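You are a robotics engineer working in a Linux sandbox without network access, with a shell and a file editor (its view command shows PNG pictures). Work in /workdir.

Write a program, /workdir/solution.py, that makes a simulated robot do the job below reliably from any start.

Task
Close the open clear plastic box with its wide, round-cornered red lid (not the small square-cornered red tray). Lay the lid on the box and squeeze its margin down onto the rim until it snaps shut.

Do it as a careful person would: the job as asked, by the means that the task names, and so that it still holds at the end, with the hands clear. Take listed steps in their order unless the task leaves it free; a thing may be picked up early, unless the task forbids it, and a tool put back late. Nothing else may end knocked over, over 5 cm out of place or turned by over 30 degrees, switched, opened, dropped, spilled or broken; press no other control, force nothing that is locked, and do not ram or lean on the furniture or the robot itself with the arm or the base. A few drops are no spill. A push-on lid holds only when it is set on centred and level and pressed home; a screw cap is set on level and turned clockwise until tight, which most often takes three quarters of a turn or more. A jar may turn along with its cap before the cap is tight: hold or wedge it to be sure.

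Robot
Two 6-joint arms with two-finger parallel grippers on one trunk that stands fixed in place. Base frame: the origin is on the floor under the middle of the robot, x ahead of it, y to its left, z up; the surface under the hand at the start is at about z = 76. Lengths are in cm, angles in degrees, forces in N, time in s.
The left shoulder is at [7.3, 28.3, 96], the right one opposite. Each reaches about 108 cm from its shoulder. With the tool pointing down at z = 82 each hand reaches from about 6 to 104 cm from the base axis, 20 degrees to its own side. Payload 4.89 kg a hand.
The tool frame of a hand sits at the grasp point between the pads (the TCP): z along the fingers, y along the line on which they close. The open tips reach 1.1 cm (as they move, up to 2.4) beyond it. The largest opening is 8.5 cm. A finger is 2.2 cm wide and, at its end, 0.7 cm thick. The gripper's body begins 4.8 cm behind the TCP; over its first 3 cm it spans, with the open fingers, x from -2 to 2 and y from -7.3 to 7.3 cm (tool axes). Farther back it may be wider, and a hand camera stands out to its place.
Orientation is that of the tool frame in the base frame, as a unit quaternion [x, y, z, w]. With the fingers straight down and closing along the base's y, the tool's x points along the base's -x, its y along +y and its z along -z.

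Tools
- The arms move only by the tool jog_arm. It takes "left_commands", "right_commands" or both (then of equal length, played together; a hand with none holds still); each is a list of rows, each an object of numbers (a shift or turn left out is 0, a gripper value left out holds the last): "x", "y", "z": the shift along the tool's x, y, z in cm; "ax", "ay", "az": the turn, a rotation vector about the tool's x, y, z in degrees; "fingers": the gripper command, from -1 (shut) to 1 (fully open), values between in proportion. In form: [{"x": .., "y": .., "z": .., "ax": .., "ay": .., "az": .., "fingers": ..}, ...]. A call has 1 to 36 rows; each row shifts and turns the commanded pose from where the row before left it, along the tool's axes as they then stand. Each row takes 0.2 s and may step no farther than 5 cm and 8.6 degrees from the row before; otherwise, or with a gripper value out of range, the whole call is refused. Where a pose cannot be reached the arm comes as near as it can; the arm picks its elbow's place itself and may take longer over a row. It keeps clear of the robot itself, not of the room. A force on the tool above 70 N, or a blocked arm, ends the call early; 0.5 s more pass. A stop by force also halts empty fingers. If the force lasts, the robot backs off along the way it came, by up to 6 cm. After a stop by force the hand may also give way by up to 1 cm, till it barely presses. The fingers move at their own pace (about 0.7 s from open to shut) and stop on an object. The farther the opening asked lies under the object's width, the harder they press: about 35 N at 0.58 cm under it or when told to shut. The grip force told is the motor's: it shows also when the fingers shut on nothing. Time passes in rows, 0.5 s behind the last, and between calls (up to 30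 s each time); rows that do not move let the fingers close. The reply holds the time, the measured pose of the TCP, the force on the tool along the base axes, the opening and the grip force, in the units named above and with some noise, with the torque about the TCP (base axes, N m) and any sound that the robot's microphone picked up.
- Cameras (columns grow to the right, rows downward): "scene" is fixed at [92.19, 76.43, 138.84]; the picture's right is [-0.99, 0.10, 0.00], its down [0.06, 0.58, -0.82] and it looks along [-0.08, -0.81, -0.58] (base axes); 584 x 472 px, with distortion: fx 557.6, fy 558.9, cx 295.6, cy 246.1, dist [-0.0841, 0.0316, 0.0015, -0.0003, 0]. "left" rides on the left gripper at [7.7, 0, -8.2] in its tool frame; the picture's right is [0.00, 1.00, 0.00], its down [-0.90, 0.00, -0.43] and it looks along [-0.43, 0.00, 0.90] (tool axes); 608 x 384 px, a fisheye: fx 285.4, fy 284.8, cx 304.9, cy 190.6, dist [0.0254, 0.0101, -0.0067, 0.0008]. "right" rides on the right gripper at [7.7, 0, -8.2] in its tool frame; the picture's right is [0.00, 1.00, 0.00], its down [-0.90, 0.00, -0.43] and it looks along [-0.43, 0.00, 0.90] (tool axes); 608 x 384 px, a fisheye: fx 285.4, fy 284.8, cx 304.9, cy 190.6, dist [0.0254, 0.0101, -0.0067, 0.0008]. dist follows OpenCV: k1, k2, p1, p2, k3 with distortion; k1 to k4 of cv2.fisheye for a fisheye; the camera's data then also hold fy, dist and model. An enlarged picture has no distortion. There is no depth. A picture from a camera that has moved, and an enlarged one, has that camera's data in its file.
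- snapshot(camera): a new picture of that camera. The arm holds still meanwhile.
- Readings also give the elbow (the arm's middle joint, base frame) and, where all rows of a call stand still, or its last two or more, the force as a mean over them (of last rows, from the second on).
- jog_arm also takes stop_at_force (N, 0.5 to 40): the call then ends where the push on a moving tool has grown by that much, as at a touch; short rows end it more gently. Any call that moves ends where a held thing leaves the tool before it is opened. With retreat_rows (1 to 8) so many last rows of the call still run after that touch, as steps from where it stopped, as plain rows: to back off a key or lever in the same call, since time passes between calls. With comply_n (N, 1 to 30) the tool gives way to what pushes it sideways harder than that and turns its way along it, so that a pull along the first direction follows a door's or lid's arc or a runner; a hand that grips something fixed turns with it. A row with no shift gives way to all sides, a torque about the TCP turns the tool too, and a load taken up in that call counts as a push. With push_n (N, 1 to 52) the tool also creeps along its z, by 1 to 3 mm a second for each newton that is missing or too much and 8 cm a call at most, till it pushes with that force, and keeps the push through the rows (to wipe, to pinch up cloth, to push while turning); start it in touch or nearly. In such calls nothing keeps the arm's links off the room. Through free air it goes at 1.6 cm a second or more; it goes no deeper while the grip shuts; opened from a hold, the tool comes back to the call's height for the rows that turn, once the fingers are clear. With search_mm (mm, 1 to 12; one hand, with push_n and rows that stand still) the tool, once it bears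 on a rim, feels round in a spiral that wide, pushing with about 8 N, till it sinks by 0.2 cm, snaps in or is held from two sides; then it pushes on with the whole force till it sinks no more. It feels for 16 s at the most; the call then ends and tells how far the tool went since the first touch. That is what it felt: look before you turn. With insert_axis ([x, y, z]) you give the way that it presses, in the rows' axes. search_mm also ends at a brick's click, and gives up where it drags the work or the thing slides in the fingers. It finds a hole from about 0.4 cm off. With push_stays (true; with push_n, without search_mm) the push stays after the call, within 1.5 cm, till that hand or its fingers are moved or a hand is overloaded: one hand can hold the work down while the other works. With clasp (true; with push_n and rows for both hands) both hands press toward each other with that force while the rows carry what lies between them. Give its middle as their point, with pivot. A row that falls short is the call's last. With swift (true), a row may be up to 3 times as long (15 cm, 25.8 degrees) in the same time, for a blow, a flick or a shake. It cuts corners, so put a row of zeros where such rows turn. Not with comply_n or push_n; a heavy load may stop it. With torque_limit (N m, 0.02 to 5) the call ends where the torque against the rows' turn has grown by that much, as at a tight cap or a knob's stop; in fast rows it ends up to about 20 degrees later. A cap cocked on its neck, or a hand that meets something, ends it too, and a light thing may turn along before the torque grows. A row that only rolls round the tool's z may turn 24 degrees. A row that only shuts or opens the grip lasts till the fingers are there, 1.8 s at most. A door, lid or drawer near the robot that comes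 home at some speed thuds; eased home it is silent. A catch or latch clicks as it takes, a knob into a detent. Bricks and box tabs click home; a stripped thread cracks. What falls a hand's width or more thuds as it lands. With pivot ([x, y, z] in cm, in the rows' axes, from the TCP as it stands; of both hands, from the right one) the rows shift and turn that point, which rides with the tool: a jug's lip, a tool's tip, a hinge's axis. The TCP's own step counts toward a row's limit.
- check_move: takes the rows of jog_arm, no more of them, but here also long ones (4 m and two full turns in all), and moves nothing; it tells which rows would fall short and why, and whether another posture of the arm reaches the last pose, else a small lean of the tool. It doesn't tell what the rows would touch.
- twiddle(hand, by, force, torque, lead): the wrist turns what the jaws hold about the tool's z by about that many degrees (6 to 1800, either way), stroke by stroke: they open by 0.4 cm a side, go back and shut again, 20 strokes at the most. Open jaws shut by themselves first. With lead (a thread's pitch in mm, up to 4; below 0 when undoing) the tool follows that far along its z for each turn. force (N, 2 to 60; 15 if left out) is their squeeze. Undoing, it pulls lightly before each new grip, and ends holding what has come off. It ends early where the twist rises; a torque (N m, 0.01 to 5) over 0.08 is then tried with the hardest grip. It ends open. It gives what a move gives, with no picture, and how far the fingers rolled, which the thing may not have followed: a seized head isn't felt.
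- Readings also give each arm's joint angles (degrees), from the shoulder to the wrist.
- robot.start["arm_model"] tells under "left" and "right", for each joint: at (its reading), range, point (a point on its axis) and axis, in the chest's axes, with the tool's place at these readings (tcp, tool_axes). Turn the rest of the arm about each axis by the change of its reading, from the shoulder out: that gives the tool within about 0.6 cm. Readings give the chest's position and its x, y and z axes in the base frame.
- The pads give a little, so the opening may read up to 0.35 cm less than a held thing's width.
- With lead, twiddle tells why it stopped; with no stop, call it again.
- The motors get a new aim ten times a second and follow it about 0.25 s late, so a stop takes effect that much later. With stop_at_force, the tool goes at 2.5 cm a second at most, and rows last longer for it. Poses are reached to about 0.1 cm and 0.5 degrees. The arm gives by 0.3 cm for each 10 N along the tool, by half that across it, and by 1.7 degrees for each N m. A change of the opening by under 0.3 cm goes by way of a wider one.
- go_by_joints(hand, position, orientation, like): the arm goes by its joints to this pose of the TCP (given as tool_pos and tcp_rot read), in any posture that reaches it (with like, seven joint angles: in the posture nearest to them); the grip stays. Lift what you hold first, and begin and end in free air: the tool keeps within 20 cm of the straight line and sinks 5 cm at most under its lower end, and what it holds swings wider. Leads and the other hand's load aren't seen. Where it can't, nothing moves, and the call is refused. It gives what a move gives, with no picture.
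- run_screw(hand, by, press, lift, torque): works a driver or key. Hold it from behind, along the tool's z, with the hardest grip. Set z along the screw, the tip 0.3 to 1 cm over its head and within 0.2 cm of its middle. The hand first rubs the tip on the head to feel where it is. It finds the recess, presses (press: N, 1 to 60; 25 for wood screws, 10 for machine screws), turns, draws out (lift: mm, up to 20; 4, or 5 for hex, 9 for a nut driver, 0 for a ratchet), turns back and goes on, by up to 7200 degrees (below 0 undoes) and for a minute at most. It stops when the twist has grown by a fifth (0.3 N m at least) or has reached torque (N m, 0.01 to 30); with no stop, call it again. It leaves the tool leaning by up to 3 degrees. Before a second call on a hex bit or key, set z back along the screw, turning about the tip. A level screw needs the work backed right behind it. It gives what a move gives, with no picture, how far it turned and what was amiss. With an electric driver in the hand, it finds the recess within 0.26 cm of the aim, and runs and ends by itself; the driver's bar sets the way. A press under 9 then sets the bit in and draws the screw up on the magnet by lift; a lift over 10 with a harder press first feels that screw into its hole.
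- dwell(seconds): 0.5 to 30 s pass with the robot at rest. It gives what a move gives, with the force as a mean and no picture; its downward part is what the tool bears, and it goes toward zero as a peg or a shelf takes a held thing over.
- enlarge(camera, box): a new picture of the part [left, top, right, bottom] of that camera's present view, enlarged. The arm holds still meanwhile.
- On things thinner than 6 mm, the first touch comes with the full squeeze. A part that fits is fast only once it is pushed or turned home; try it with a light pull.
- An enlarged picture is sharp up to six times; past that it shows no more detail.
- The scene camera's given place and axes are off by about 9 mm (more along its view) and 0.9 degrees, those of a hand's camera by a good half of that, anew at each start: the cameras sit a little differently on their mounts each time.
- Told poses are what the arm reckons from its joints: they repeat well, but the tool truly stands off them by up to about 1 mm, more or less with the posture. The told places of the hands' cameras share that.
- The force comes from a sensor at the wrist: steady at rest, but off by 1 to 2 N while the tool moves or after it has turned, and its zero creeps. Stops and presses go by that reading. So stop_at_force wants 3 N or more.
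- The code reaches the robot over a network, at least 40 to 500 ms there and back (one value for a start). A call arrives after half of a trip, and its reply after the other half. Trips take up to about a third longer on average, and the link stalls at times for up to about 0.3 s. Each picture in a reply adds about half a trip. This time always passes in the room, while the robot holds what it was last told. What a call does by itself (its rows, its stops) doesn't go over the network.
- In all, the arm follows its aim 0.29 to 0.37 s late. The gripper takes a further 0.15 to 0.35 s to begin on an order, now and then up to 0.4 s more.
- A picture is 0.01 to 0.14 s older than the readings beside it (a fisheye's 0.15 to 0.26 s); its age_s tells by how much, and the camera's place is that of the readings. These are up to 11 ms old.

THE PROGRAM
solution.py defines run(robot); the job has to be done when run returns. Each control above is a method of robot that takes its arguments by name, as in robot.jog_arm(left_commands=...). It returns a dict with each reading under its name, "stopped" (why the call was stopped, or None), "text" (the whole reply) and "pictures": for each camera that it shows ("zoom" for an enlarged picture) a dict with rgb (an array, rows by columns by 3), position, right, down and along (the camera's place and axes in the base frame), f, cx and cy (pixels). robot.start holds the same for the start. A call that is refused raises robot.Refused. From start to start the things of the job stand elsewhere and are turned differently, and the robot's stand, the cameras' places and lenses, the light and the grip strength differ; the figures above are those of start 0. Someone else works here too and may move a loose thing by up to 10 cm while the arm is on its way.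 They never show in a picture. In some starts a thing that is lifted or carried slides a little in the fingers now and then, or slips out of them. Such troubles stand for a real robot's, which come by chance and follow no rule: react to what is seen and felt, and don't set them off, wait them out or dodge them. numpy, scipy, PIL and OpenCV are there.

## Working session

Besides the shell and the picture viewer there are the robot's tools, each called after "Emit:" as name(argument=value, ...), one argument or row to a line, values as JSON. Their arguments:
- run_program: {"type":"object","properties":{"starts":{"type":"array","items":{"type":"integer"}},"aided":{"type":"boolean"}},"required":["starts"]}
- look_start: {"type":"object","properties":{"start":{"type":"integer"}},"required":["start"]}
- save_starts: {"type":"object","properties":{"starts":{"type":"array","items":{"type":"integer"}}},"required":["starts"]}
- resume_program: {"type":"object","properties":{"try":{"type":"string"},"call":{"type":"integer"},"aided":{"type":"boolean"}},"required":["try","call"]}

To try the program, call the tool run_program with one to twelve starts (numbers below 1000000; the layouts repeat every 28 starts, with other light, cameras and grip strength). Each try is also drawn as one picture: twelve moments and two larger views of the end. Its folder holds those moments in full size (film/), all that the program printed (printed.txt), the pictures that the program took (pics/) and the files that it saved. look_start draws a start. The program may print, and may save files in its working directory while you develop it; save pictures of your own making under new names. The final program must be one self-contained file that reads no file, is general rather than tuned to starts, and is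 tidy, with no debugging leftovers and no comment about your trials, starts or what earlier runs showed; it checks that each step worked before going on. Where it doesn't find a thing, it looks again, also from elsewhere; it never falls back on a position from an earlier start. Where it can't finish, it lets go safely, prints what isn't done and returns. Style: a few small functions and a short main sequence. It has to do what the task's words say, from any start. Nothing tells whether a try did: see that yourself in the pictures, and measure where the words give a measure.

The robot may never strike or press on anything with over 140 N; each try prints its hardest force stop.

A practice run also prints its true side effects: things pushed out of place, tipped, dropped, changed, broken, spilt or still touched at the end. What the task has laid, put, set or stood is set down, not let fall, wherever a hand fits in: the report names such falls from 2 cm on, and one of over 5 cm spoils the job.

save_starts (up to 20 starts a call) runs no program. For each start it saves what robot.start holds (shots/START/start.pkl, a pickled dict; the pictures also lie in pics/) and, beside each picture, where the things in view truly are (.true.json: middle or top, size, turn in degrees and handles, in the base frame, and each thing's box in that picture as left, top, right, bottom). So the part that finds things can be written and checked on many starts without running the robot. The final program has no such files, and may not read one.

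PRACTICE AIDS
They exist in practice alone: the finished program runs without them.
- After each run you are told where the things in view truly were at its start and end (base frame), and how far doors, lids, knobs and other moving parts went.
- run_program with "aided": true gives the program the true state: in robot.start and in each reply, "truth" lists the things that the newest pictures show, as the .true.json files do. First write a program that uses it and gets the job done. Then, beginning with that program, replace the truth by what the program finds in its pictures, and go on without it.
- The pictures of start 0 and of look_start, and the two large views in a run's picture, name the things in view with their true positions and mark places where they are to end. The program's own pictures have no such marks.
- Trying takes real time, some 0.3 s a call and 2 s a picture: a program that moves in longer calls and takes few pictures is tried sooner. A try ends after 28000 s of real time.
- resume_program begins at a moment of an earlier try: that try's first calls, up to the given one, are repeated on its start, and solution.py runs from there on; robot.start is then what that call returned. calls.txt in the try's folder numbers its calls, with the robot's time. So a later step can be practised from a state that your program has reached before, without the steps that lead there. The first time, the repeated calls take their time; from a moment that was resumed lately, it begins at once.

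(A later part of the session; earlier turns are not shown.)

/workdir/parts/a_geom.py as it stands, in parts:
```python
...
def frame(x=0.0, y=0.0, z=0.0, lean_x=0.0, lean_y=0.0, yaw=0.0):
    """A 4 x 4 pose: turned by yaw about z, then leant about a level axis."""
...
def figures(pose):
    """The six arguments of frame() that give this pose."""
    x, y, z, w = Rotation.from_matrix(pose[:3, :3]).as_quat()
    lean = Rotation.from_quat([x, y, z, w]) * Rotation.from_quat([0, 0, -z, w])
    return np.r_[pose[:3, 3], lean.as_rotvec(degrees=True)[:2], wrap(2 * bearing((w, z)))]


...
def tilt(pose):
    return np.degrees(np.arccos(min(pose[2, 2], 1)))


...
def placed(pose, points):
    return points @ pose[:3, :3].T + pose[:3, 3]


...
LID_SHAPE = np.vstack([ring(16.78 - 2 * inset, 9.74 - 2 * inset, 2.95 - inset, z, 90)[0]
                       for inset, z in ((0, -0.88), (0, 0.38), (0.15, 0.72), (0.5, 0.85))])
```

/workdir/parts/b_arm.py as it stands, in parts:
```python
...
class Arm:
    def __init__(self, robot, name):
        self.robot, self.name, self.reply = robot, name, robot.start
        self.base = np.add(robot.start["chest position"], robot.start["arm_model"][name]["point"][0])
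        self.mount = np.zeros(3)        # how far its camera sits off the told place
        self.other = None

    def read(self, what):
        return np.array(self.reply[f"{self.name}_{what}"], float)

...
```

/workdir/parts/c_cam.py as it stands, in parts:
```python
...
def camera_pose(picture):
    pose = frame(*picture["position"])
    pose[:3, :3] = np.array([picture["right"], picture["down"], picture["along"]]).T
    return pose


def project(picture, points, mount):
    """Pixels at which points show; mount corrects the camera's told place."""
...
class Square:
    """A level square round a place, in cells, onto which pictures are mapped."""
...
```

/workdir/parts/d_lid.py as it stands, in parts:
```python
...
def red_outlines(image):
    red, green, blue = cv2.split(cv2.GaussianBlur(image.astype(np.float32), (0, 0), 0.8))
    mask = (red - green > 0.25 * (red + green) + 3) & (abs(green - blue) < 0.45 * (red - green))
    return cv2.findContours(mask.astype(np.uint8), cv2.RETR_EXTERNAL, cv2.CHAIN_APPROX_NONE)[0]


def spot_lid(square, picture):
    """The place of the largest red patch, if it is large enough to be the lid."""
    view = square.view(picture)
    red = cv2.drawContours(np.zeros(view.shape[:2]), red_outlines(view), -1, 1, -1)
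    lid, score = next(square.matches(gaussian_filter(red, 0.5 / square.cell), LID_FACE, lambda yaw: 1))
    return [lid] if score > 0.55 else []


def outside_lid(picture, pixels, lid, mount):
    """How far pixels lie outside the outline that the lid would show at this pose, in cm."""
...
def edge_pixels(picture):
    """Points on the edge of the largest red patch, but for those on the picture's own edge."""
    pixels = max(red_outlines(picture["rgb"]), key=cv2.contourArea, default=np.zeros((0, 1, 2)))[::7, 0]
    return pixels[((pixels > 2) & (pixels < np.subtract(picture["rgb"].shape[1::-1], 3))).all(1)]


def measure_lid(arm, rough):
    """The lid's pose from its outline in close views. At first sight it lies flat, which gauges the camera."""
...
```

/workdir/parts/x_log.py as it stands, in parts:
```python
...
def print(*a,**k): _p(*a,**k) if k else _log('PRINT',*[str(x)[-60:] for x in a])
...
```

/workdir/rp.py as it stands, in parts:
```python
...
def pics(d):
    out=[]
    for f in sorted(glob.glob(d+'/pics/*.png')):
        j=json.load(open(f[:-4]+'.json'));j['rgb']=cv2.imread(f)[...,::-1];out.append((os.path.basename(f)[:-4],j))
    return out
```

```bash
cd /workdir && cat parts/g_work.py parts/h_main.py parts/x_log.py; cat mk.sh sm.py ed.py
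```

```text
# ---------------------------------------------------------------- choosing hand poses

def fingertips(x, y, z, yaw, lean, length=2.35):
    """A hand leant back about its closing axis, with the lowest edge of its fingertips at x, y, z."""
    return frame(x, y, z, yaw=yaw) @ frame(lean_y=-lean) @ frame(min(lean / 6, 1.1), 0, length)


def clear(hand, seat):
    """Whether the knuckles and the camera keep off the box and above low things on the desk."""
    points = placed(inv(seat) @ hand, HAND_SHAPE)
    return points[:, 2].min() > -2.5 and not (np.c_[abs(points[:, :2]), points[:, 2]] < [10, 6.5, 0.8]).all(1).any()


def choose(arm, options, seat):
    """Of (penalty, hand poses), the option that an arm reaches with the most upright hand: (arm, *poses)."""
    for _, poses in sorted(options, key=lambda option: option[0] + max(map(tilt, option[1]))):
        for worker in (arm, arm.other):
            if all(tilt(pose) < 50 and clear(pose, seat) and worker.reaches(pose) for pose in poses):
                return worker, *poses
    return None


def plan_carry(arm, lid, goal, seat):
    """A pinch at the middle of one side of the lid that is in reach both where it lies and at the goal."""
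    options = []
    for (x, y, yaw), flip, lean in product(((0, 4.3, 0), (0, -4.3, 0), (7.8, 0, 90), (-7.8, 0, 90)), (0, 180), LEANS):
        grip = fingertips(x, y, RECESS, yaw + flip, lean)
        for end in (goal, goal @ frame(yaw=180)):
            turn = abs(figures(inv(lid) @ end)[5])
            options.append((1.5 * abs(x) + turn / 20, (lid @ grip, end @ grip)))
    return choose(arm, options, seat)


def plan_nudge(arm, lid, seat):
    """A push of the shut fingers on the lid's skirt, where that hangs farthest and lowest over the rim."""
    off = inv(seat) @ lid
    off = off if off[0, 0] > 0 else off @ frame(yaw=180)
    edges = [frame(yaw=flip) @ frame(x, y, yaw=yaw)
             for flip in (0, 180) for x, y, yaw in ((-8.5, 0, 0), (-4, -4.9, 90), (4, -4.9, 90))]
    edge = min(edges, key=lambda edge: (inv(edge) @ off @ edge)[0, 3] - 4 * (off @ edge)[2, 0])
    inward = (inv(edge) @ off @ edge)[0, 3]
    stroke = [seat @ edge @ frame(x, 0, -0.7) for x in (inward - 2.2, max(inward, -0.5) - 0.1)]
    return choose(arm, [(abs(yaw) / 20, [tip @ frame(yaw=yaw) @ frame(lean_y=-lean) @ frame(z=2.4) for tip in stroke])
                        for yaw, lean in (*product((0, 90, -90), LEANS), (180, 0))], seat)


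def plan_squeeze(arm, lid):
    """Both open fingertips on the margin, straight across the lid or across one of its corners."""
    seat = level(lid, SEATED_Z)
    spans = ((0, 0, 0), (-3, 0, 0), (-4.1, -1.9, 57), (-4.1, 1.9, -57))
    return choose(arm, [(3 * abs(x), [seat @ frame(yaw=flip) @ fingertips(x, y, 0.85, yaw, lean, 1.35)])
                        for (x, y, yaw), flip, lean in product(spans, (0, 180), LEANS)], seat)


# ---------------------------------------------------------------- handling the lid

def pinch(arm, hand, lid):
    """Feel for the floor of the recess with one finger, and shut on the margin."""
    arm.fingers(3)
    above, below = (frame(*(height * lid[:3, 2])) @ hand for height in (0.9, -0.9))
    arm.go(above @ frame(z=12), above)
    if not arm.feel(below, 4):
        raise Failed("the fingers didn't meet the lid")
    arm.move(raised(arm.pose, 0.15))
    if not 0.9 < arm.fingers(0) < 1.5:
        raise Failed("the fingers missed the lid's margin")


def set_down(arm):
    """Lower what the hand holds until it rests on something, and let go."""
    if arm.read("gripper_force") > 10 and arm.read("finger_gap") > 0.3:
        arm.feel(raised(arm.pose, DESK + 3 - arm.pose[2, 3]), 3.5)
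    arm.fingers(1.8)


def carry(arm, start, end, lid, seat):
    """Take the lid from one hand pose to the other, low over the desk and rising only beside the box."""
    held = inv(start) @ lid

    def aloft(hand):
        height = SEATED_Z + 4 if apart(hand @ held, seat) < 21 else LYING_Z + 3.3
        return raised(hand, height - (hand @ held)[2, 3])

    try:
        pinch(arm, start, lid)
        arm.move(*map(aloft, [*arm.way(start, end, 3.5, held), end]), raised(end, 0.5), step=3.6, held=held)
        if arm.read("finger_gap") < 0.9:
            raise Failed("the lid slipped out of the fingers")
    finally:
        set_down(arm)
    return end @ held


def nudge(arm, start, end):
    arm.fingers(0)
    arm.go(start @ frame(z=12), start)
    arm.move(end, step=0.3)
    arm.move(start)


def squeeze(arm, hand):
    """Press the margin down onto the rim; tell whether the lid was heard to snap."""
    arm.fingers(7.9)
    arm.go(raised(hand, 0.7) @ frame(z=12), raised(hand, 0.7))
    arm.feel(raised(hand, -2.2), 22)
    snapped = "heard: snap" in arm.reply["text"]
    arm.jog(arm.rows(arm.pose, raised(arm.pose, 3), 1))
    return snapped


# ---------------------------------------------------------------- the job

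def seated(lid):
    return lies_at(lid, SEATED_Z - 0.1)


def nearly_on(lid, seat):
    off = abs(inv(seat) @ lid)
    return (off[:3, 3] < [2, 1.8, 1.6]).all() and off[0, 0] > 0.975


def needed(plan):
    if plan is None:
        raise Missing("no hand can get at the lid")
    return plan


def move_lid(arm, lid, seat, home):
    """Lay the lid on the box; if it covers the box or no one grip will do, put it on the desk for a fresh start."""
    goals = []
    if lid[2, 3] < SEATED_Z - 1.5:
        goals.append(seat @ frame(-0.6, 0, 0.8, lean_y=-6.5))
    beside = frame(*(seat[:2, 3] + 21 * unit(bearing(home[:2, 3] - seat[:2, 3]))), LYING_Z, yaw=figures(seat)[5])
    goals += [goal for goal in (home, beside) if apart(goal, lid) > 2]
    plans = filter(None, (plan_carry(arm, lid, goal, seat) for goal in goals))
    return carry(*needed(next(plans, None)), lid, seat)


def close_box(arm, hints):
    lid = home = find_lid(arm)
    seat = find_box(arm, *hints)
    snapped, nudges = False, 0
    for attempt in range(30):
        try:
            if attempt:
                lid = find_lid(arm, lid)
            if seated(lid) and snapped:
                return
            if seated(lid):
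                snapped = squeeze(*needed(plan_squeeze(arm, lid)))
            elif lid[2, 3] < LYING_Z - 0.5:
                raise Missing("the lid lies upside down")
            elif nudges < 4 and nearly_on(lid, seat) and (plan := plan_nudge(arm, lid, seat)):
                nudges += 1
                nudge(*plan)
            else:
                if attempt and lid[2, 3] < SEATED_Z - 1.5:
                    seat = find_box(arm, raised(seat, RIM_Z - SEATED_Z))
                nudges = 0
                lid = move_lid(arm, lid, seat, home)
        except Failed as failure:
            print("Looking again:", failure)
    raise Missing("the lid didn't snap shut")


def run(robot):
    left, right = Arm(robot, "left"), Arm(robot, "right")
    left.other, right.other = right, left
    try:
        left.park()
        right.park()
        hints = overview(robot, spot_box, RIM_Z)[:1]
        close_box(right if hints and hints[0][1, 3] < 0 else left, hints)
        print("The lid has snapped shut.")
    except (Failed, Missing, robot.Refused) as failure:
        print("The box is not closed:", failure)
    left.park()
    right.park()


# ---- development logging
_T={};_f=open('log.txt','w');BOX='lidded plastic box';_now=[0]
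def _log(*a): print(f'{_now[0]:.0f}',*a,file=_f,flush=True)
def _fig(p):
    e=figures(p);e[5]=(e[5]+90)%180-90;return '['+' '.join(f'{v:.1f}' for v in e)+']'
def _tp(n): return frame(*_T[n]['centre'],yaw=_T[n]['yaw'])
def _state():
    if 'lid' not in _T or BOX not in _T: return ''
    e=figures(inv(_tp(BOX))@_tp('lid'));b=_T[BOX]
    return f"| rel {e[0]:.1f} {e[1]:.1f} {(e[5]+90)%180-90:.0f} z{_T['lid']['centre'][2]} t{_T['lid']['tilt']} box {b['centre'][0]} {b['centre'][1]} {b['yaw']:.0f} t{b['tilt']}"
class _Robot:
    def __init__(s,r): s.r=r;s.start=r.start;s.Refused=r.Refused;s.note(r.start)
    def note(s,x):
        _now[0]=x.get('time',_now[0])
        for t in x.get('truth',[]):
            if t['name']==BOX and BOX in _T and np.linalg.norm(np.subtract(t['centre'],_T[BOX]['centre']))>1.5: _log('BOXMOVE',_T[BOX]['centre'],t['centre'])
            _T[t['name']]=t
        for l in x.get('text','').splitlines():
            if l.startswith('heard'): _log(l)
        return x
    def __getattr__(s,n): return lambda **k:s.note(getattr(s.r,n)(**k))
def _wrap(name,show):
    fn=globals()[name]
    def w(*a,**k):
        try: r=fn(*a,**k)
        except Exception as e: _log(name,'EXC',str(e)[:70],_state());raise
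        _log(name,show(r,*a));return r
    globals()[name]=w
def _err(r,n): return 'None' if r is None else (_fig(r) if n not in _T else 'err '+_fig(inv(_tp(n))@r))
_wrap('measure_lid',lambda r,*a:_err(r,'lid'));_wrap('measure_box',lambda r,*a:_err(r,BOX))
_wrap('choose',lambda r,*a:r and r[0].name+' '+' '.join(f'tilt{tilt(p):.0f} roll{r[0].roll(p):.0f}' for p in r[1:])+' at '+str(np.round((inv(a[2])@r[-1]@frame(z=-2.4))[:2,3],1)))
_wrap('pinch',lambda r,arm,hand,lid:f"dz {arm.pose[2,3]-hand[2,3]:.2f} gap {arm.read('finger_gap')}")
for _n in('carry','nudge','squeeze'): _wrap(_n,lambda r,*a:f"{'True' if r is True else ''} {_state()}")
_rims=rims
def rims(sq,pics,c):
    R=list(_rims(sq,pics,c));_log('rims',len(pics),*[f'{r[1]:.2f}' for r in R]);return iter(R)
_p=print
def print(*a,**k): _p(*a,**k) if k else _log('PRINT',*[str(x)[-60:] for x in a])
_mv=Arm.move
def _move(s,*p,**k):
    try: _mv(s,*p,**k)
    except Failed as e:
        if 'short' in str(e): _log('SHORT',np.round(figures(s.pose)-figures(p[-1]),1),np.round(figures(p[-1])),s.read('joint angles'))
        raise
Arm.move=_move
_run=run
def run(robot):
    import traceback
    try: _run(_Robot(robot))
    except Exception: traceback.print_exc(file=open('err.txt','w'));_p('CRASH')
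    _log('end',_state())
cat parts/[a-w]_*.py $@ > solution.py && python3 -m py_compile solution.py && wc -l solution.py
import glob,sys,re
for f in sorted(glob.glob(f'runs/{sys.argv[1]}*/log.txt'),key=lambda f:int(f.split('start')[1].split('/')[0])):
    o=[]
    for l in open(f):
        w=l.split();st=re.search(r'rel (.*) box',l);st=st and st.group(1)
        if w[1] in('carry','nudge','squeeze'): o.append(w[1][0].upper()+('!'+('drop' if 'held' in l or 'slipped' in l else ' '.join(w[3:8])) if 'EXC' in l else '')+('+' if 'True' in l else f'({st})'))
        elif w[1] in('BOXMOVE','SHORT'): o.append(w[1]+'@'+w[0])
        elif w[1].startswith('measure') and 'None' in l: o.append(w[1][8:]+'?')
        elif w[1]=='PRINT' and 'not closed' in l: o.append(' '.join(w[6:]))
        elif w[1]=='end': o.append(f'END {w[0]}s '+('OK' if 'z81.9 t0' in l else 'FAIL '+l.strip()))
    print(f.split('start')[1].split('/')[0],*o)
def sub(f,a,b):
    f='/workdir/parts/'+f;s=open(f).read();assert s.count(a)==1,(s.count(a),a);open(f,'w').write(s.replace(a,b))
```

```bash
cd /workdir && cat runs/040_start116/log.txt; echo; cat runs/040_start128/log.txt; ls runs/040_start128 runs/040_start128/pics | head -80
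```

```text
5 rims 1 0.28 0.37 0.28
29 measure_lid err [-0.0 -0.2 0.0 0.0 0.0 -0.1]
32 rims 1 0.19 0.18 0.13
44 rims 3 0.15 0.09 0.09
44 measure_box None
54 rims 3 0.14 0.11 0.05
54 measure_box None
54 rims 1 0.32 0.35 0.28
61 rims 1 0.17 0.16 0.16
72 rims 3 0.14 0.10 0.08
72 measure_box None
83 rims 3 0.13 0.04 0.04
83 measure_box None
94 rims 3 0.14 0.11 0.04
94 measure_box None
99 SHORT [ 12.6 -12.8  -1.6  -1.    0.2 -14. ] [  5.  40. 108.   4.  -0. 166.] [ 68.7  25.9   0.   70.5  99.2  88.9 -83.1]
99 PRINT The box is not closed: the right hand fell short
104 end | rel 11.3 21.5 33 z77.8 t0 box 87.9 15.6 -168 t0

4 rims 1 0.80 0.26 0.24
24 measure_lid err [0.1 0.1 0.0 -0.0 0.0 0.6]
27 rims 1 0.66 0.17 0.17
36 rims 3 0.71 0.03 0.03
36 measure_box err [-0.1 0.2 2.8 0.0 0.0 0.3]
36 choose left tilt0 roll-20 tilt6 roll51 at [-8.4 -0. ]
47 pinch dz 0.00 gap 1.2
54 carry  | rel 0.6 0.3 -1 z83.0 t10 box 101.1 19.9 131 t0
66 measure_lid err [0.0 -0.1 0.3 -0.9 -7.7 1.1]
66 choose left tilt6 roll-40 tilt6 roll-39 at [-9.1 -0. ]
74 nudge  | rel -0.1 -0.0 0 z82.1 t0 box 101.3 19.6 131 t0
86 measure_lid err [-0.0 -0.1 0.1 -3.1 -0.5 0.4]
86 choose left tilt15 roll21 at [3.4 0.8]
97 heard: snap
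99 squeeze True | rel -0.0 0.0 0 z81.9 t0 box 101.4 19.5 131 t0
111 measure_lid err [-0.0 -0.1 0.4 -4.6 0.1 0.7]
111 choose None
111 choose left tilt24 roll-32 tilt24 roll-106 at [ -1.7 -29.7]
124 pinch dz -0.55 gap 1.2
128 BOXMOVE [101.3, 19.5, 79.1] [82.2, -0.9, 79.6]
128 SHORT [ 0.2  0.2  3.3 -0.4 -1.1 -0.1] [  78.    2.   81.  -17.   17. -134.] [  13.3   59.     0.    44.5   91.7   69.4 -123.4]
131 carry EXC the left hand fell short | rel 0.1 0.4 0 z82.3 t7 box 82.4 -1.1 46 t7
131 PRINT Looking again: the left hand fell short
144 measure_lid err [0.1 0.1 0.2 -4.8 -0.5 -0.1]
144 PRINT The lid has snapped shut.
148 end | rel -0.0 0.0 0 z81.9 t0 box 81.8 -0.4 45 t0
runs/040_start128:
calls.txt
film
film.png
log.txt
pics
printed.txt
solution.py

runs/040_start128/pics:
000_left.json
000_left.png
000_right.json
000_right.png
000_scene.json
000_scene.png
003_scene.json
003_scene.png
004_scene.json
004_scene.png
007_left.json
007_left.png
009_zoom.json
009_zoom.png
012_zoom.json
012_zoom.png
014_zoom.json
014_zoom.png
017_left.json
017_left.png
019_zoom.json
019_zoom.png
022_zoom.json
022_zoom.png
024_zoom.json
024_zoom.png
038_left.json
038_left.png
040_zoom.json
040_zoom.png
043_zoom.json
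043_zoom.png
045_zoom.json
045_zoom.png
053_left.json
053_left.png
056_zoom.json
056_zoom.png
058_zoom.json
058_zoom.png
061_zoom.json
061_zoom.png
069_left.json
069_left.png
072_zoom.json
072_zoom.png
074_zoom.json
074_zoom.png
077_zoom.json
077_zoom.png
090_left.json
090_left.png
092_zoom.json
092_zoom.png
094_zoom.json
094_zoom.png
097_zoom.json
097_zoom.png
```

```bash
cd /workdir && cat rp.py dev.py t1.py mont.py
```

```text
from dev import *
import json,os
def pics(d):
    out=[]
    for f in sorted(glob.glob(d+'/pics/*.png')):
        j=json.load(open(f[:-4]+'.json'));j['rgb']=cv2.imread(f)[...,::-1];out.append((os.path.basename(f)[:-4],j))
    return out
import glob,pickle,time,sys
exec(''.join(open(f).read() for f in sorted(glob.glob('/workdir/parts/[a-w]_*.py'))))
np.set_printoptions(precision=2,suppress=True,linewidth=170)
BOX='lidded plastic box'
def tpose(t,z=None): return frame(*t['centre'][:2],z or t['centre'][2],yaw=t['yaw'])
def data(run='022'): return {int(f.split('start')[1].split('/')[0]):pickle.load(open(f,'rb')) for f in sorted(glob.glob(f'/workdir/runs/{run}_*/data.pkl'))}
import pickle,json,glob,time,sys
from vis import *
def tr(s,name='lidded plastic box'):
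    for c in ['scene','left','right']:
        for t in json.load(open(f'shots/{s}/pics/000_{c}.true.json'))['things']:
            if t['name']==name: return t
if __name__=='__main__':
  t0=time.time()
  for s in sorted(int(x[6:]) for x in glob.glob('shots/*')):
    d=pickle.load(open(f'shots/{s}/start.pkl','rb'));t=tr(s)
    P=peaks(rim_map(d['pictures']['scene']))
    e=[np.hypot(p[1]-t['centre'][0],p[2]-t['centre'][1]) for p in P];k=int(np.argmin(e))
    print(f"{s}:r{k} e{e[k]:.1f} y{(P[k][3]-t['yaw']+90)%180-90:.0f} {P[k][0]:.2f}/{max(p[0] for i,p in enumerate(P) if i!=k):.2f}",end=' | ')
  print(time.time()-t0)
import sys,cv2,numpy as np
out=sys.argv[1];cols=int(sys.argv[2]);w=int(sys.argv[3]);fs=sys.argv[4:]
ims=[cv2.imread(f) for f in fs]
ims=[cv2.resize(i,(w,int(i.shape[0]*w/i.shape[1])),interpolation=cv2.INTER_AREA if w<i.shape[1] else cv2.INTER_CUBIC) for i in ims]
h=max(i.shape[0] for i in ims)
ims=[np.pad(i,((0,h-i.shape[0]),(0,0),(0,0))) for i in ims]
for i,f in zip(ims,fs): cv2.putText(i,'/'.join(x for x in f.split('/')[1:] if x!='pics'),(4,14),0,.45,(0,255,255),1)
while len(ims)%cols: ims.append(ims[0]*0)
cv2.imwrite(out,np.vstack([np.hstack(ims[i:i+cols]) for i in range(0,len(ims),cols)]))
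```

```bash
cd /workdir && d=runs/040_start128/pics; python3 mont.py my/m.png 3 500 $d/009_zoom.png $d/012_zoom.png $d/014_zoom.png $d/072_zoom.png $d/074_zoom.png $d/077_zoom.png; d=runs/040_start116/pics; ls $d | grep png | tr '\n' ' '; python3 mont.py my/m2.png 2 750 $d/003_scene.png $d/007_right.png
```

```text
000_left.png 000_right.png 000_scene.png 003_scene.png 004_scene.png 007_right.png 010_zoom.png 012_zoom.png 015_zoom.png 017_right.png 020_zoom.png 022_zoom.png 025_zoom.png 027_zoom.png 030_zoom.png 032_zoom.png 033_scene.png 036_right.png 038_zoom.png 041_zoom.png 043_zoom.png 046_zoom.png 048_zoom.png 051_zoom.png 053_zoom.png 056_zoom.png 058_zoom.png 
```

View /workdir/my/m.png

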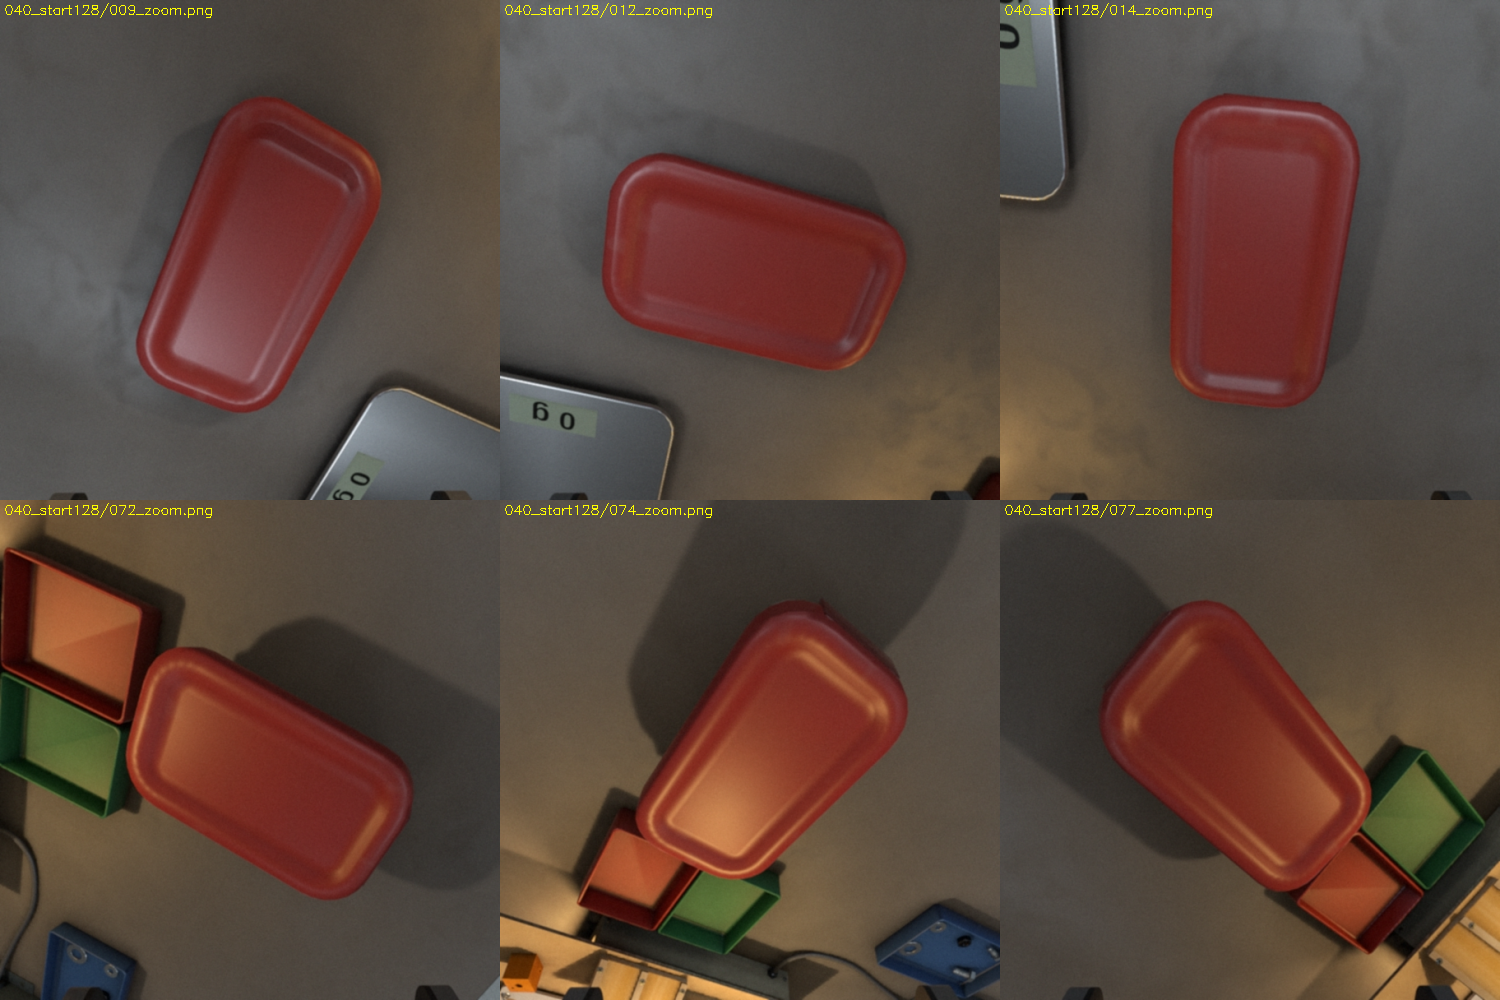

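```bash
cd /workdir && cat > mkl.py <<'E'
# dataset of lid close views from aided runs: (run, index, views, logged error, truth state)
from rp import *
import re
def triples(d):
    P=pics(d);Z=[p for n,p in P if 'zoom' in n]
    L=[l for l in open(d+'/log.txt') if re.match(r'\d+ measure_(lid|box) ',l) and 'EXC' not in l]
    if len(Z)!=3*len(L): return []
    return [(l.split()[1],l.strip(),Z[3*i:3*i+3]) for i,l in enumerate(L)]
class A:
    def __init__(s): s.mount=np.zeros(3)
    def close_views(s,r): return s.v
def guess(v,z=None):
    # point nearest to the rays through the red patch centres
    M=np.zeros((3,3));b=np.zeros(3)
    for p in v:
        c=max(red_outlines(p['rgb']),key=cv2.contourArea)[:,0].mean(0)
        d=camera_pose(p)[:3,:3]@[(c[0]-p['cx'])/p['f'],(c[1]-p['cy'])/p['f'],1];d/=np.linalg.norm(d)
        Q=np.eye(3)-np.outer(d,d);M+=Q;b+=Q@p['position']
    c=np.linalg.solve(M,b);c[2]=z or c[2]
    return spot_lid(Square(frame(*c),20,.16),v[1])[0]
if __name__=='__main__':
    a=A()
    for k,l,v in triples(sys.argv[1]):
        if k!='measure_lid': continue
        a.v=v;lid=measure_lid(a,guess(v))
        r=[outside_lid(p,edge_pixels(p),lid,a.mount) for p in v]
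        print(l,figures(lid),a.mount,[f'{np.median(x):.3f}/{np.median(abs(x)):.3f}' for x in r])
E
python3 mkl.py runs/040_start128
```

```text
24 measure_lid err [0.1 0.1 0.0 -0.0 0.0 0.6] [81.27 -0.82 77.85  0.    0.   45.57] [-0.24  0.16 -0.4 ] ['-0.010/0.029', '-0.020/0.039', '-0.014/0.027']
66 measure_lid err [0.0 -0.1 0.3 -0.9 -7.7 1.1] [100.44  20.11  83.33  -6.44  -4.28 131.14] [-0.24  0.16 -0.4 ] ['0.026/0.043', '0.014/0.027', '-0.010/0.059']
86 measure_lid err [-0.0 -0.1 0.1 -3.1 -0.5 0.4] [101.28  19.41  82.23  -2.4    2.05 131.35] [-0.24  0.16 -0.4 ] ['-0.011/0.041', '0.030/0.062', '0.035/0.044']
111 measure_lid err [-0.0 -0.1 0.4 -4.6 0.1 0.7] [101.29  19.42  82.26  -2.94   3.56 131.68] [-0.24  0.16 -0.4 ] ['0.030/0.067', '0.044/0.069', '-0.011/0.077']
144 measure_lid err [0.1 0.1 0.2 -4.8 -0.5 -0.1] [81.81 -0.49 82.14  3.06  3.79 44.91] [-0.24  0.16 -0.4 ] ['-0.045/0.081', '-0.004/0.017', '-0.009/0.030']
```

View /workdir/my/m2.png

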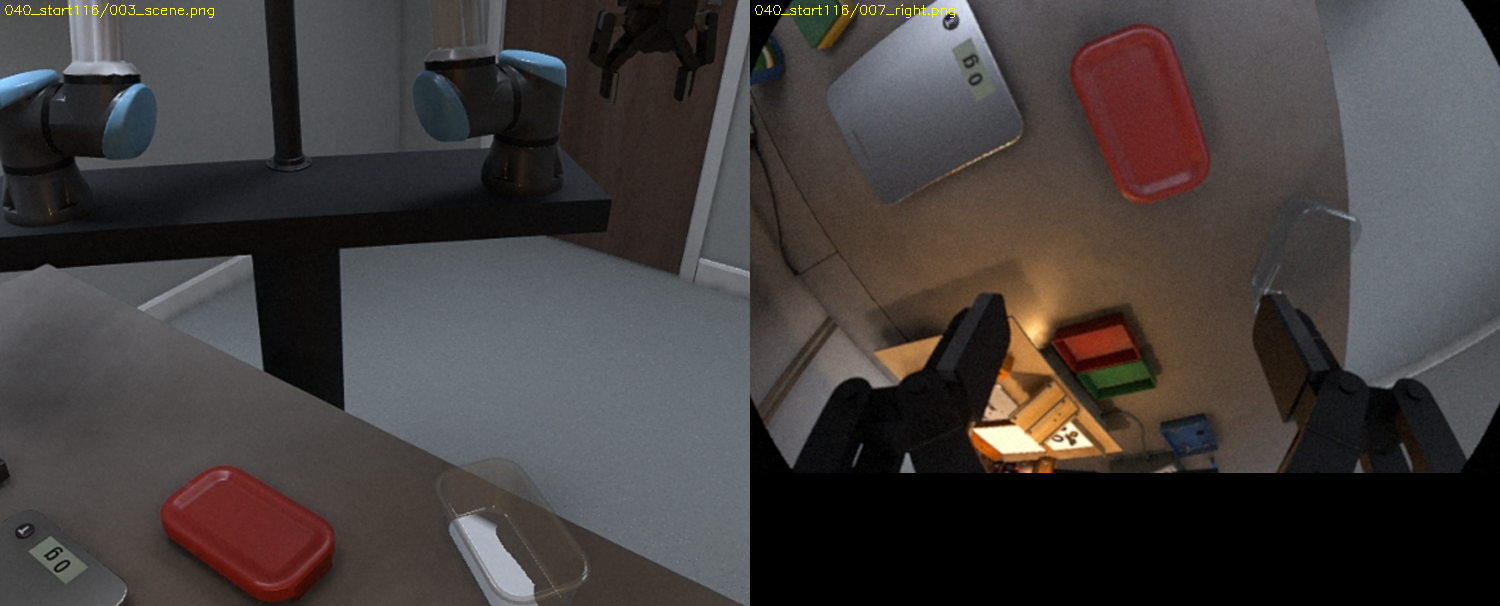

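```bash
cd /workdir && cat > t13.py <<'E'
from mkl import *
a=A();ims=[]
T=[t for t in triples(sys.argv[1]) if t[0]=='measure_lid']
for i,(k,l,v) in enumerate(T):
    a.v=v;lid=measure_lid(a,guess(v))
    if i not in eval(sys.argv[2]): continue
    row=[]
    for p in v:
        im=p['rgb'][...,::-1].copy()
        pts=project(p,placed(lid,LID_SHAPE),a.mount);h=cv2.convexHull((pts*16).astype(np.int32))
        cv2.polylines(im,[h],True,(0,255,0),1,cv2.LINE_AA,4)
        for q in edge_pixels(p): cv2.circle(im,tuple(map(int,q)),1,(255,255,0),-1)
        row.append(im)
    ims.append(np.hstack(row))
cv2.imwrite('my/m.png',np.vstack(ims));print(im.shape,p['f'],{k:v for k,v in p.items() if k!='rgb'})
E
python3 t13.py runs/040_start128 '[0,4]'
```

```text
(608, 608, 3) 581.6 {'position': [76.46, -1.79, 110.03], 'right': [-0.7739, 0.6177, -0.1396], 'down': [0.5073, 0.7366, 0.4473], 'along': [0.3792, 0.2753, -0.8834], 'f': 581.6, 'cx': 303.6, 'cy': 497.4, 'age_s': 0.185}
```

View /workdir/my/m.png

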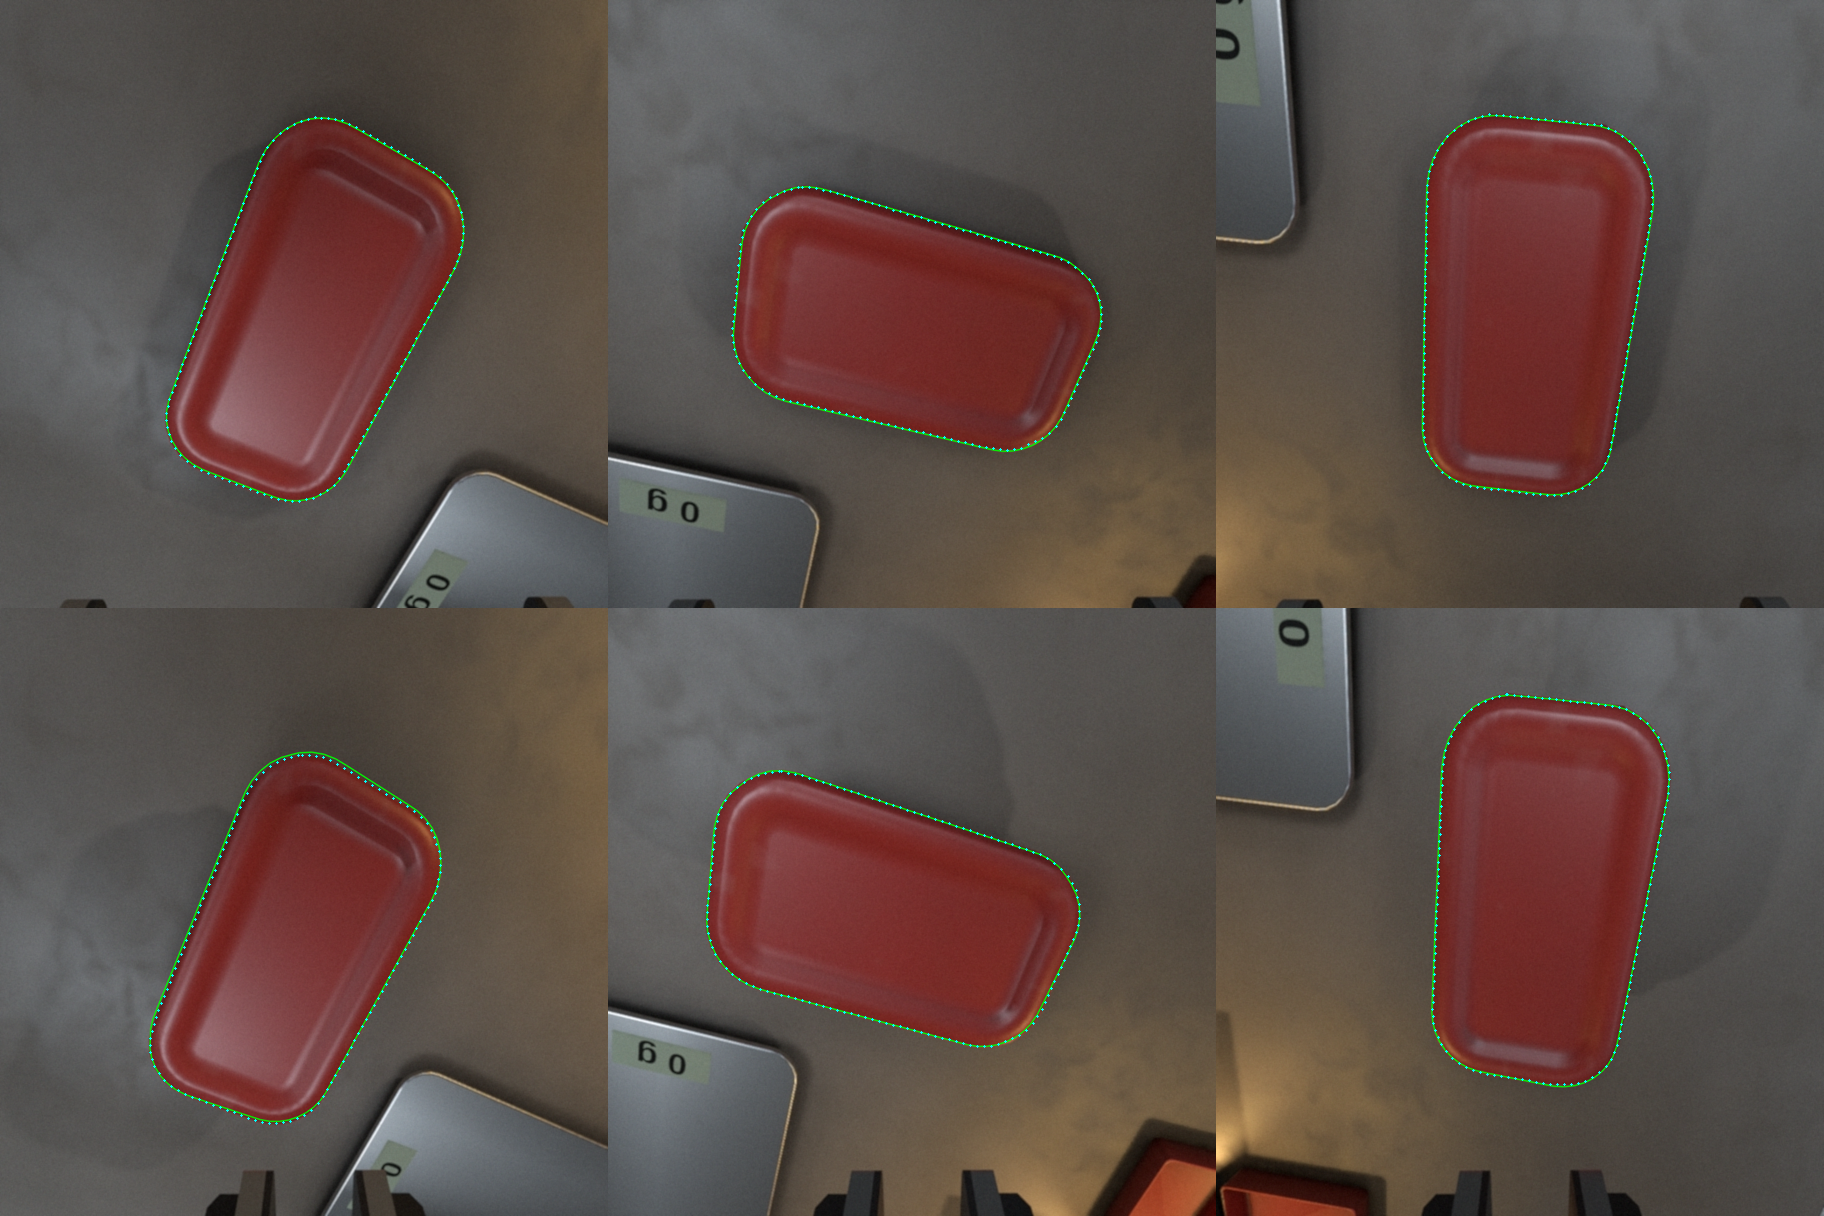

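```bash
cd /workdir && sed -n 88,100p runs/040_start128/calls.txt | cut -c1-150; cat > t14.py <<'E'
from mkl import *
def moved(p,m):
    c=camera_pose(p)@frame(*m);q=dict(p);q['position']=c[:3,3];q['right'],q['down'],q['along']=c[:3,:3].T;return q
Z=np.zeros(3)
for d in sys.argv[1:]:
    a=A();L=[]
    for k,l,v in triples(d):
        if k!='measure_lid' or 'None' in l: continue
        a.v=v
        try: lid=measure_lid(a,guess(v))
        except IndexError: continue
        if lid is not None: L.append((lid,[(p,edge_pixels(p)[::2]) for p in v]))
    def res(x):
        return np.concatenate([outside_lid(moved(p,x[:6]),px,lid@frame(*x[7+6*i:13+6*i]),Z)-x[6] for i,(lid,V) in enumerate(L) for p,px in V]+[x[:6]*.05,x[9:12]*[5,1,1]])
    x=np.r_[a.mount,0,0,0,0,np.zeros(6*len(L))];r0=np.median(abs(res(x)))
    x=least_squares(res,x,loss='cauchy',f_scale=.05,x_scale='jac',ftol=1e-4).x
    print(d,x[:7],f'{r0:.3f} -> {np.median(abs(res(x))):.3f}',[f'{lid[2,3]:.1f}/{tilt(lid):.1f}>{(q:=lid@frame(*x[7+6*i:13+6*i]))[2,3]:.1f}/{tilt(q):.1f}' for i,(lid,V) in enumerate(L)])
E
time python3 t14.py runs/040_start128 runs/040_start114 runs/040_start118 runs/040_start122
```

```text
runs/040_start128 [-0.15  0.13  0.08  0.28 -0.   -0.63 -0.12] 0.040 -> 0.028 ['77.8/0.0>77.8/0.0', '83.3/7.7>83.2/8.1', '82.2/3.2>82.1/0.8', '82.3/4.6>82.1/2.2', '82.1/4.9>82.0/0.7']
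runs/040_start114 [-0.51  0.09  0.16  0.5  -0.02 -0.45 -0.08] 0.023 -> 0.019 ['77.8/0.0>77.8/0.0', '83.0/9.8>83.0/10.1', '82.1/2.0>82.0/0.5', '81.9/1.5>81.9/0.2']
runs/040_start118 [ 0.   -1.19  1.14 -0.79  0.62 -0.74 -0.11] 0.030 -> 0.020 ['77.8/0.0>77.8/0.0', '82.9/7.3>82.8/7.7', '82.2/3.2>82.1/0.5', '81.9/1.5>81.9/0.1']
runs/040_start122 [ 0.71 -0.47  0.95 -0.04  0.31 -0.47 -0.08] 0.026 -> 0.019 ['77.8/0.0>77.8/0.0', '83.1/11.0>83.1/10.3', '82.1/1.1>82.0/0.4', '82.1/1.5>82.0/0.4']
real	0m17.484s
user	0m18.639s
sys	0m0.553s
```

```bash
cd /workdir && nproc && cat > mkl2.py <<'E'
from mkl import *
from multiprocessing import Pool
def one(d):
    T=triples(d)
    if not T: return d,[]
    st=(77.85,0);S=[]
    for l in open(d+'/log.txt'):
        m=re.search(r' z([\d.]+) t(\d+) box',l)
        if m: st=(float(m[1]),float(m[2]))
        if re.match(r'\d+ measure_(lid|box) ',l) and 'EXC' not in l: S.append(st)
    a=A();L=[]
    for (k,l,v),st in zip(T,S):
        if k!='measure_lid' or 'None' in l: continue
        a.v=v
        try: lid=measure_lid(a,guess(v))
        except IndexError: continue
        if lid is not None: L.append((lid,[({k:x for k,x in p.items() if k!='rgb'},edge_pixels(p)) for p in v],(77.85,0) if st[0] in(77.8,77.9) and st[1]==0 else st))
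    return d,L
if __name__=='__main__':
    D={d:L for d,L in Pool(4).map(one,[os.path.dirname(f) for f in sorted(glob.glob('runs/0[345]*/log.txt')) if int(f[5:8])>=33 and 'measure_lid' in open(f).read()]) if len(L)>1}
    pickle.dump(D,open('my/lids.pkl','wb'));print({d[5:]:len(L) for d,L in D.items()})
E
time OMP_NUM_THREADS=1 python3 mkl2.py
```

```text
2
{'033_start0': 5, '033_start13': 30, '033_start7': 3, '036_start11': 2, '036_start21': 2, '036_start3': 15, '039_start1': 4, '039_start11': 5, '039_start13': 4, '039_start14': 4, '039_start15': 12, '039_start21': 4, '039_start3': 4, '039_start9': 4, '040_start110': 5, '040_start114': 4, '040_start117': 5, '040_start118': 4, '040_start120': 6, '040_start122': 4, '040_start124': 5, '040_start128': 5, '040_start15': 4, '040_start39': 7, '040_start54': 4}
real	0m58.380s
user	1m51.850s
sys	0m2.177s
```

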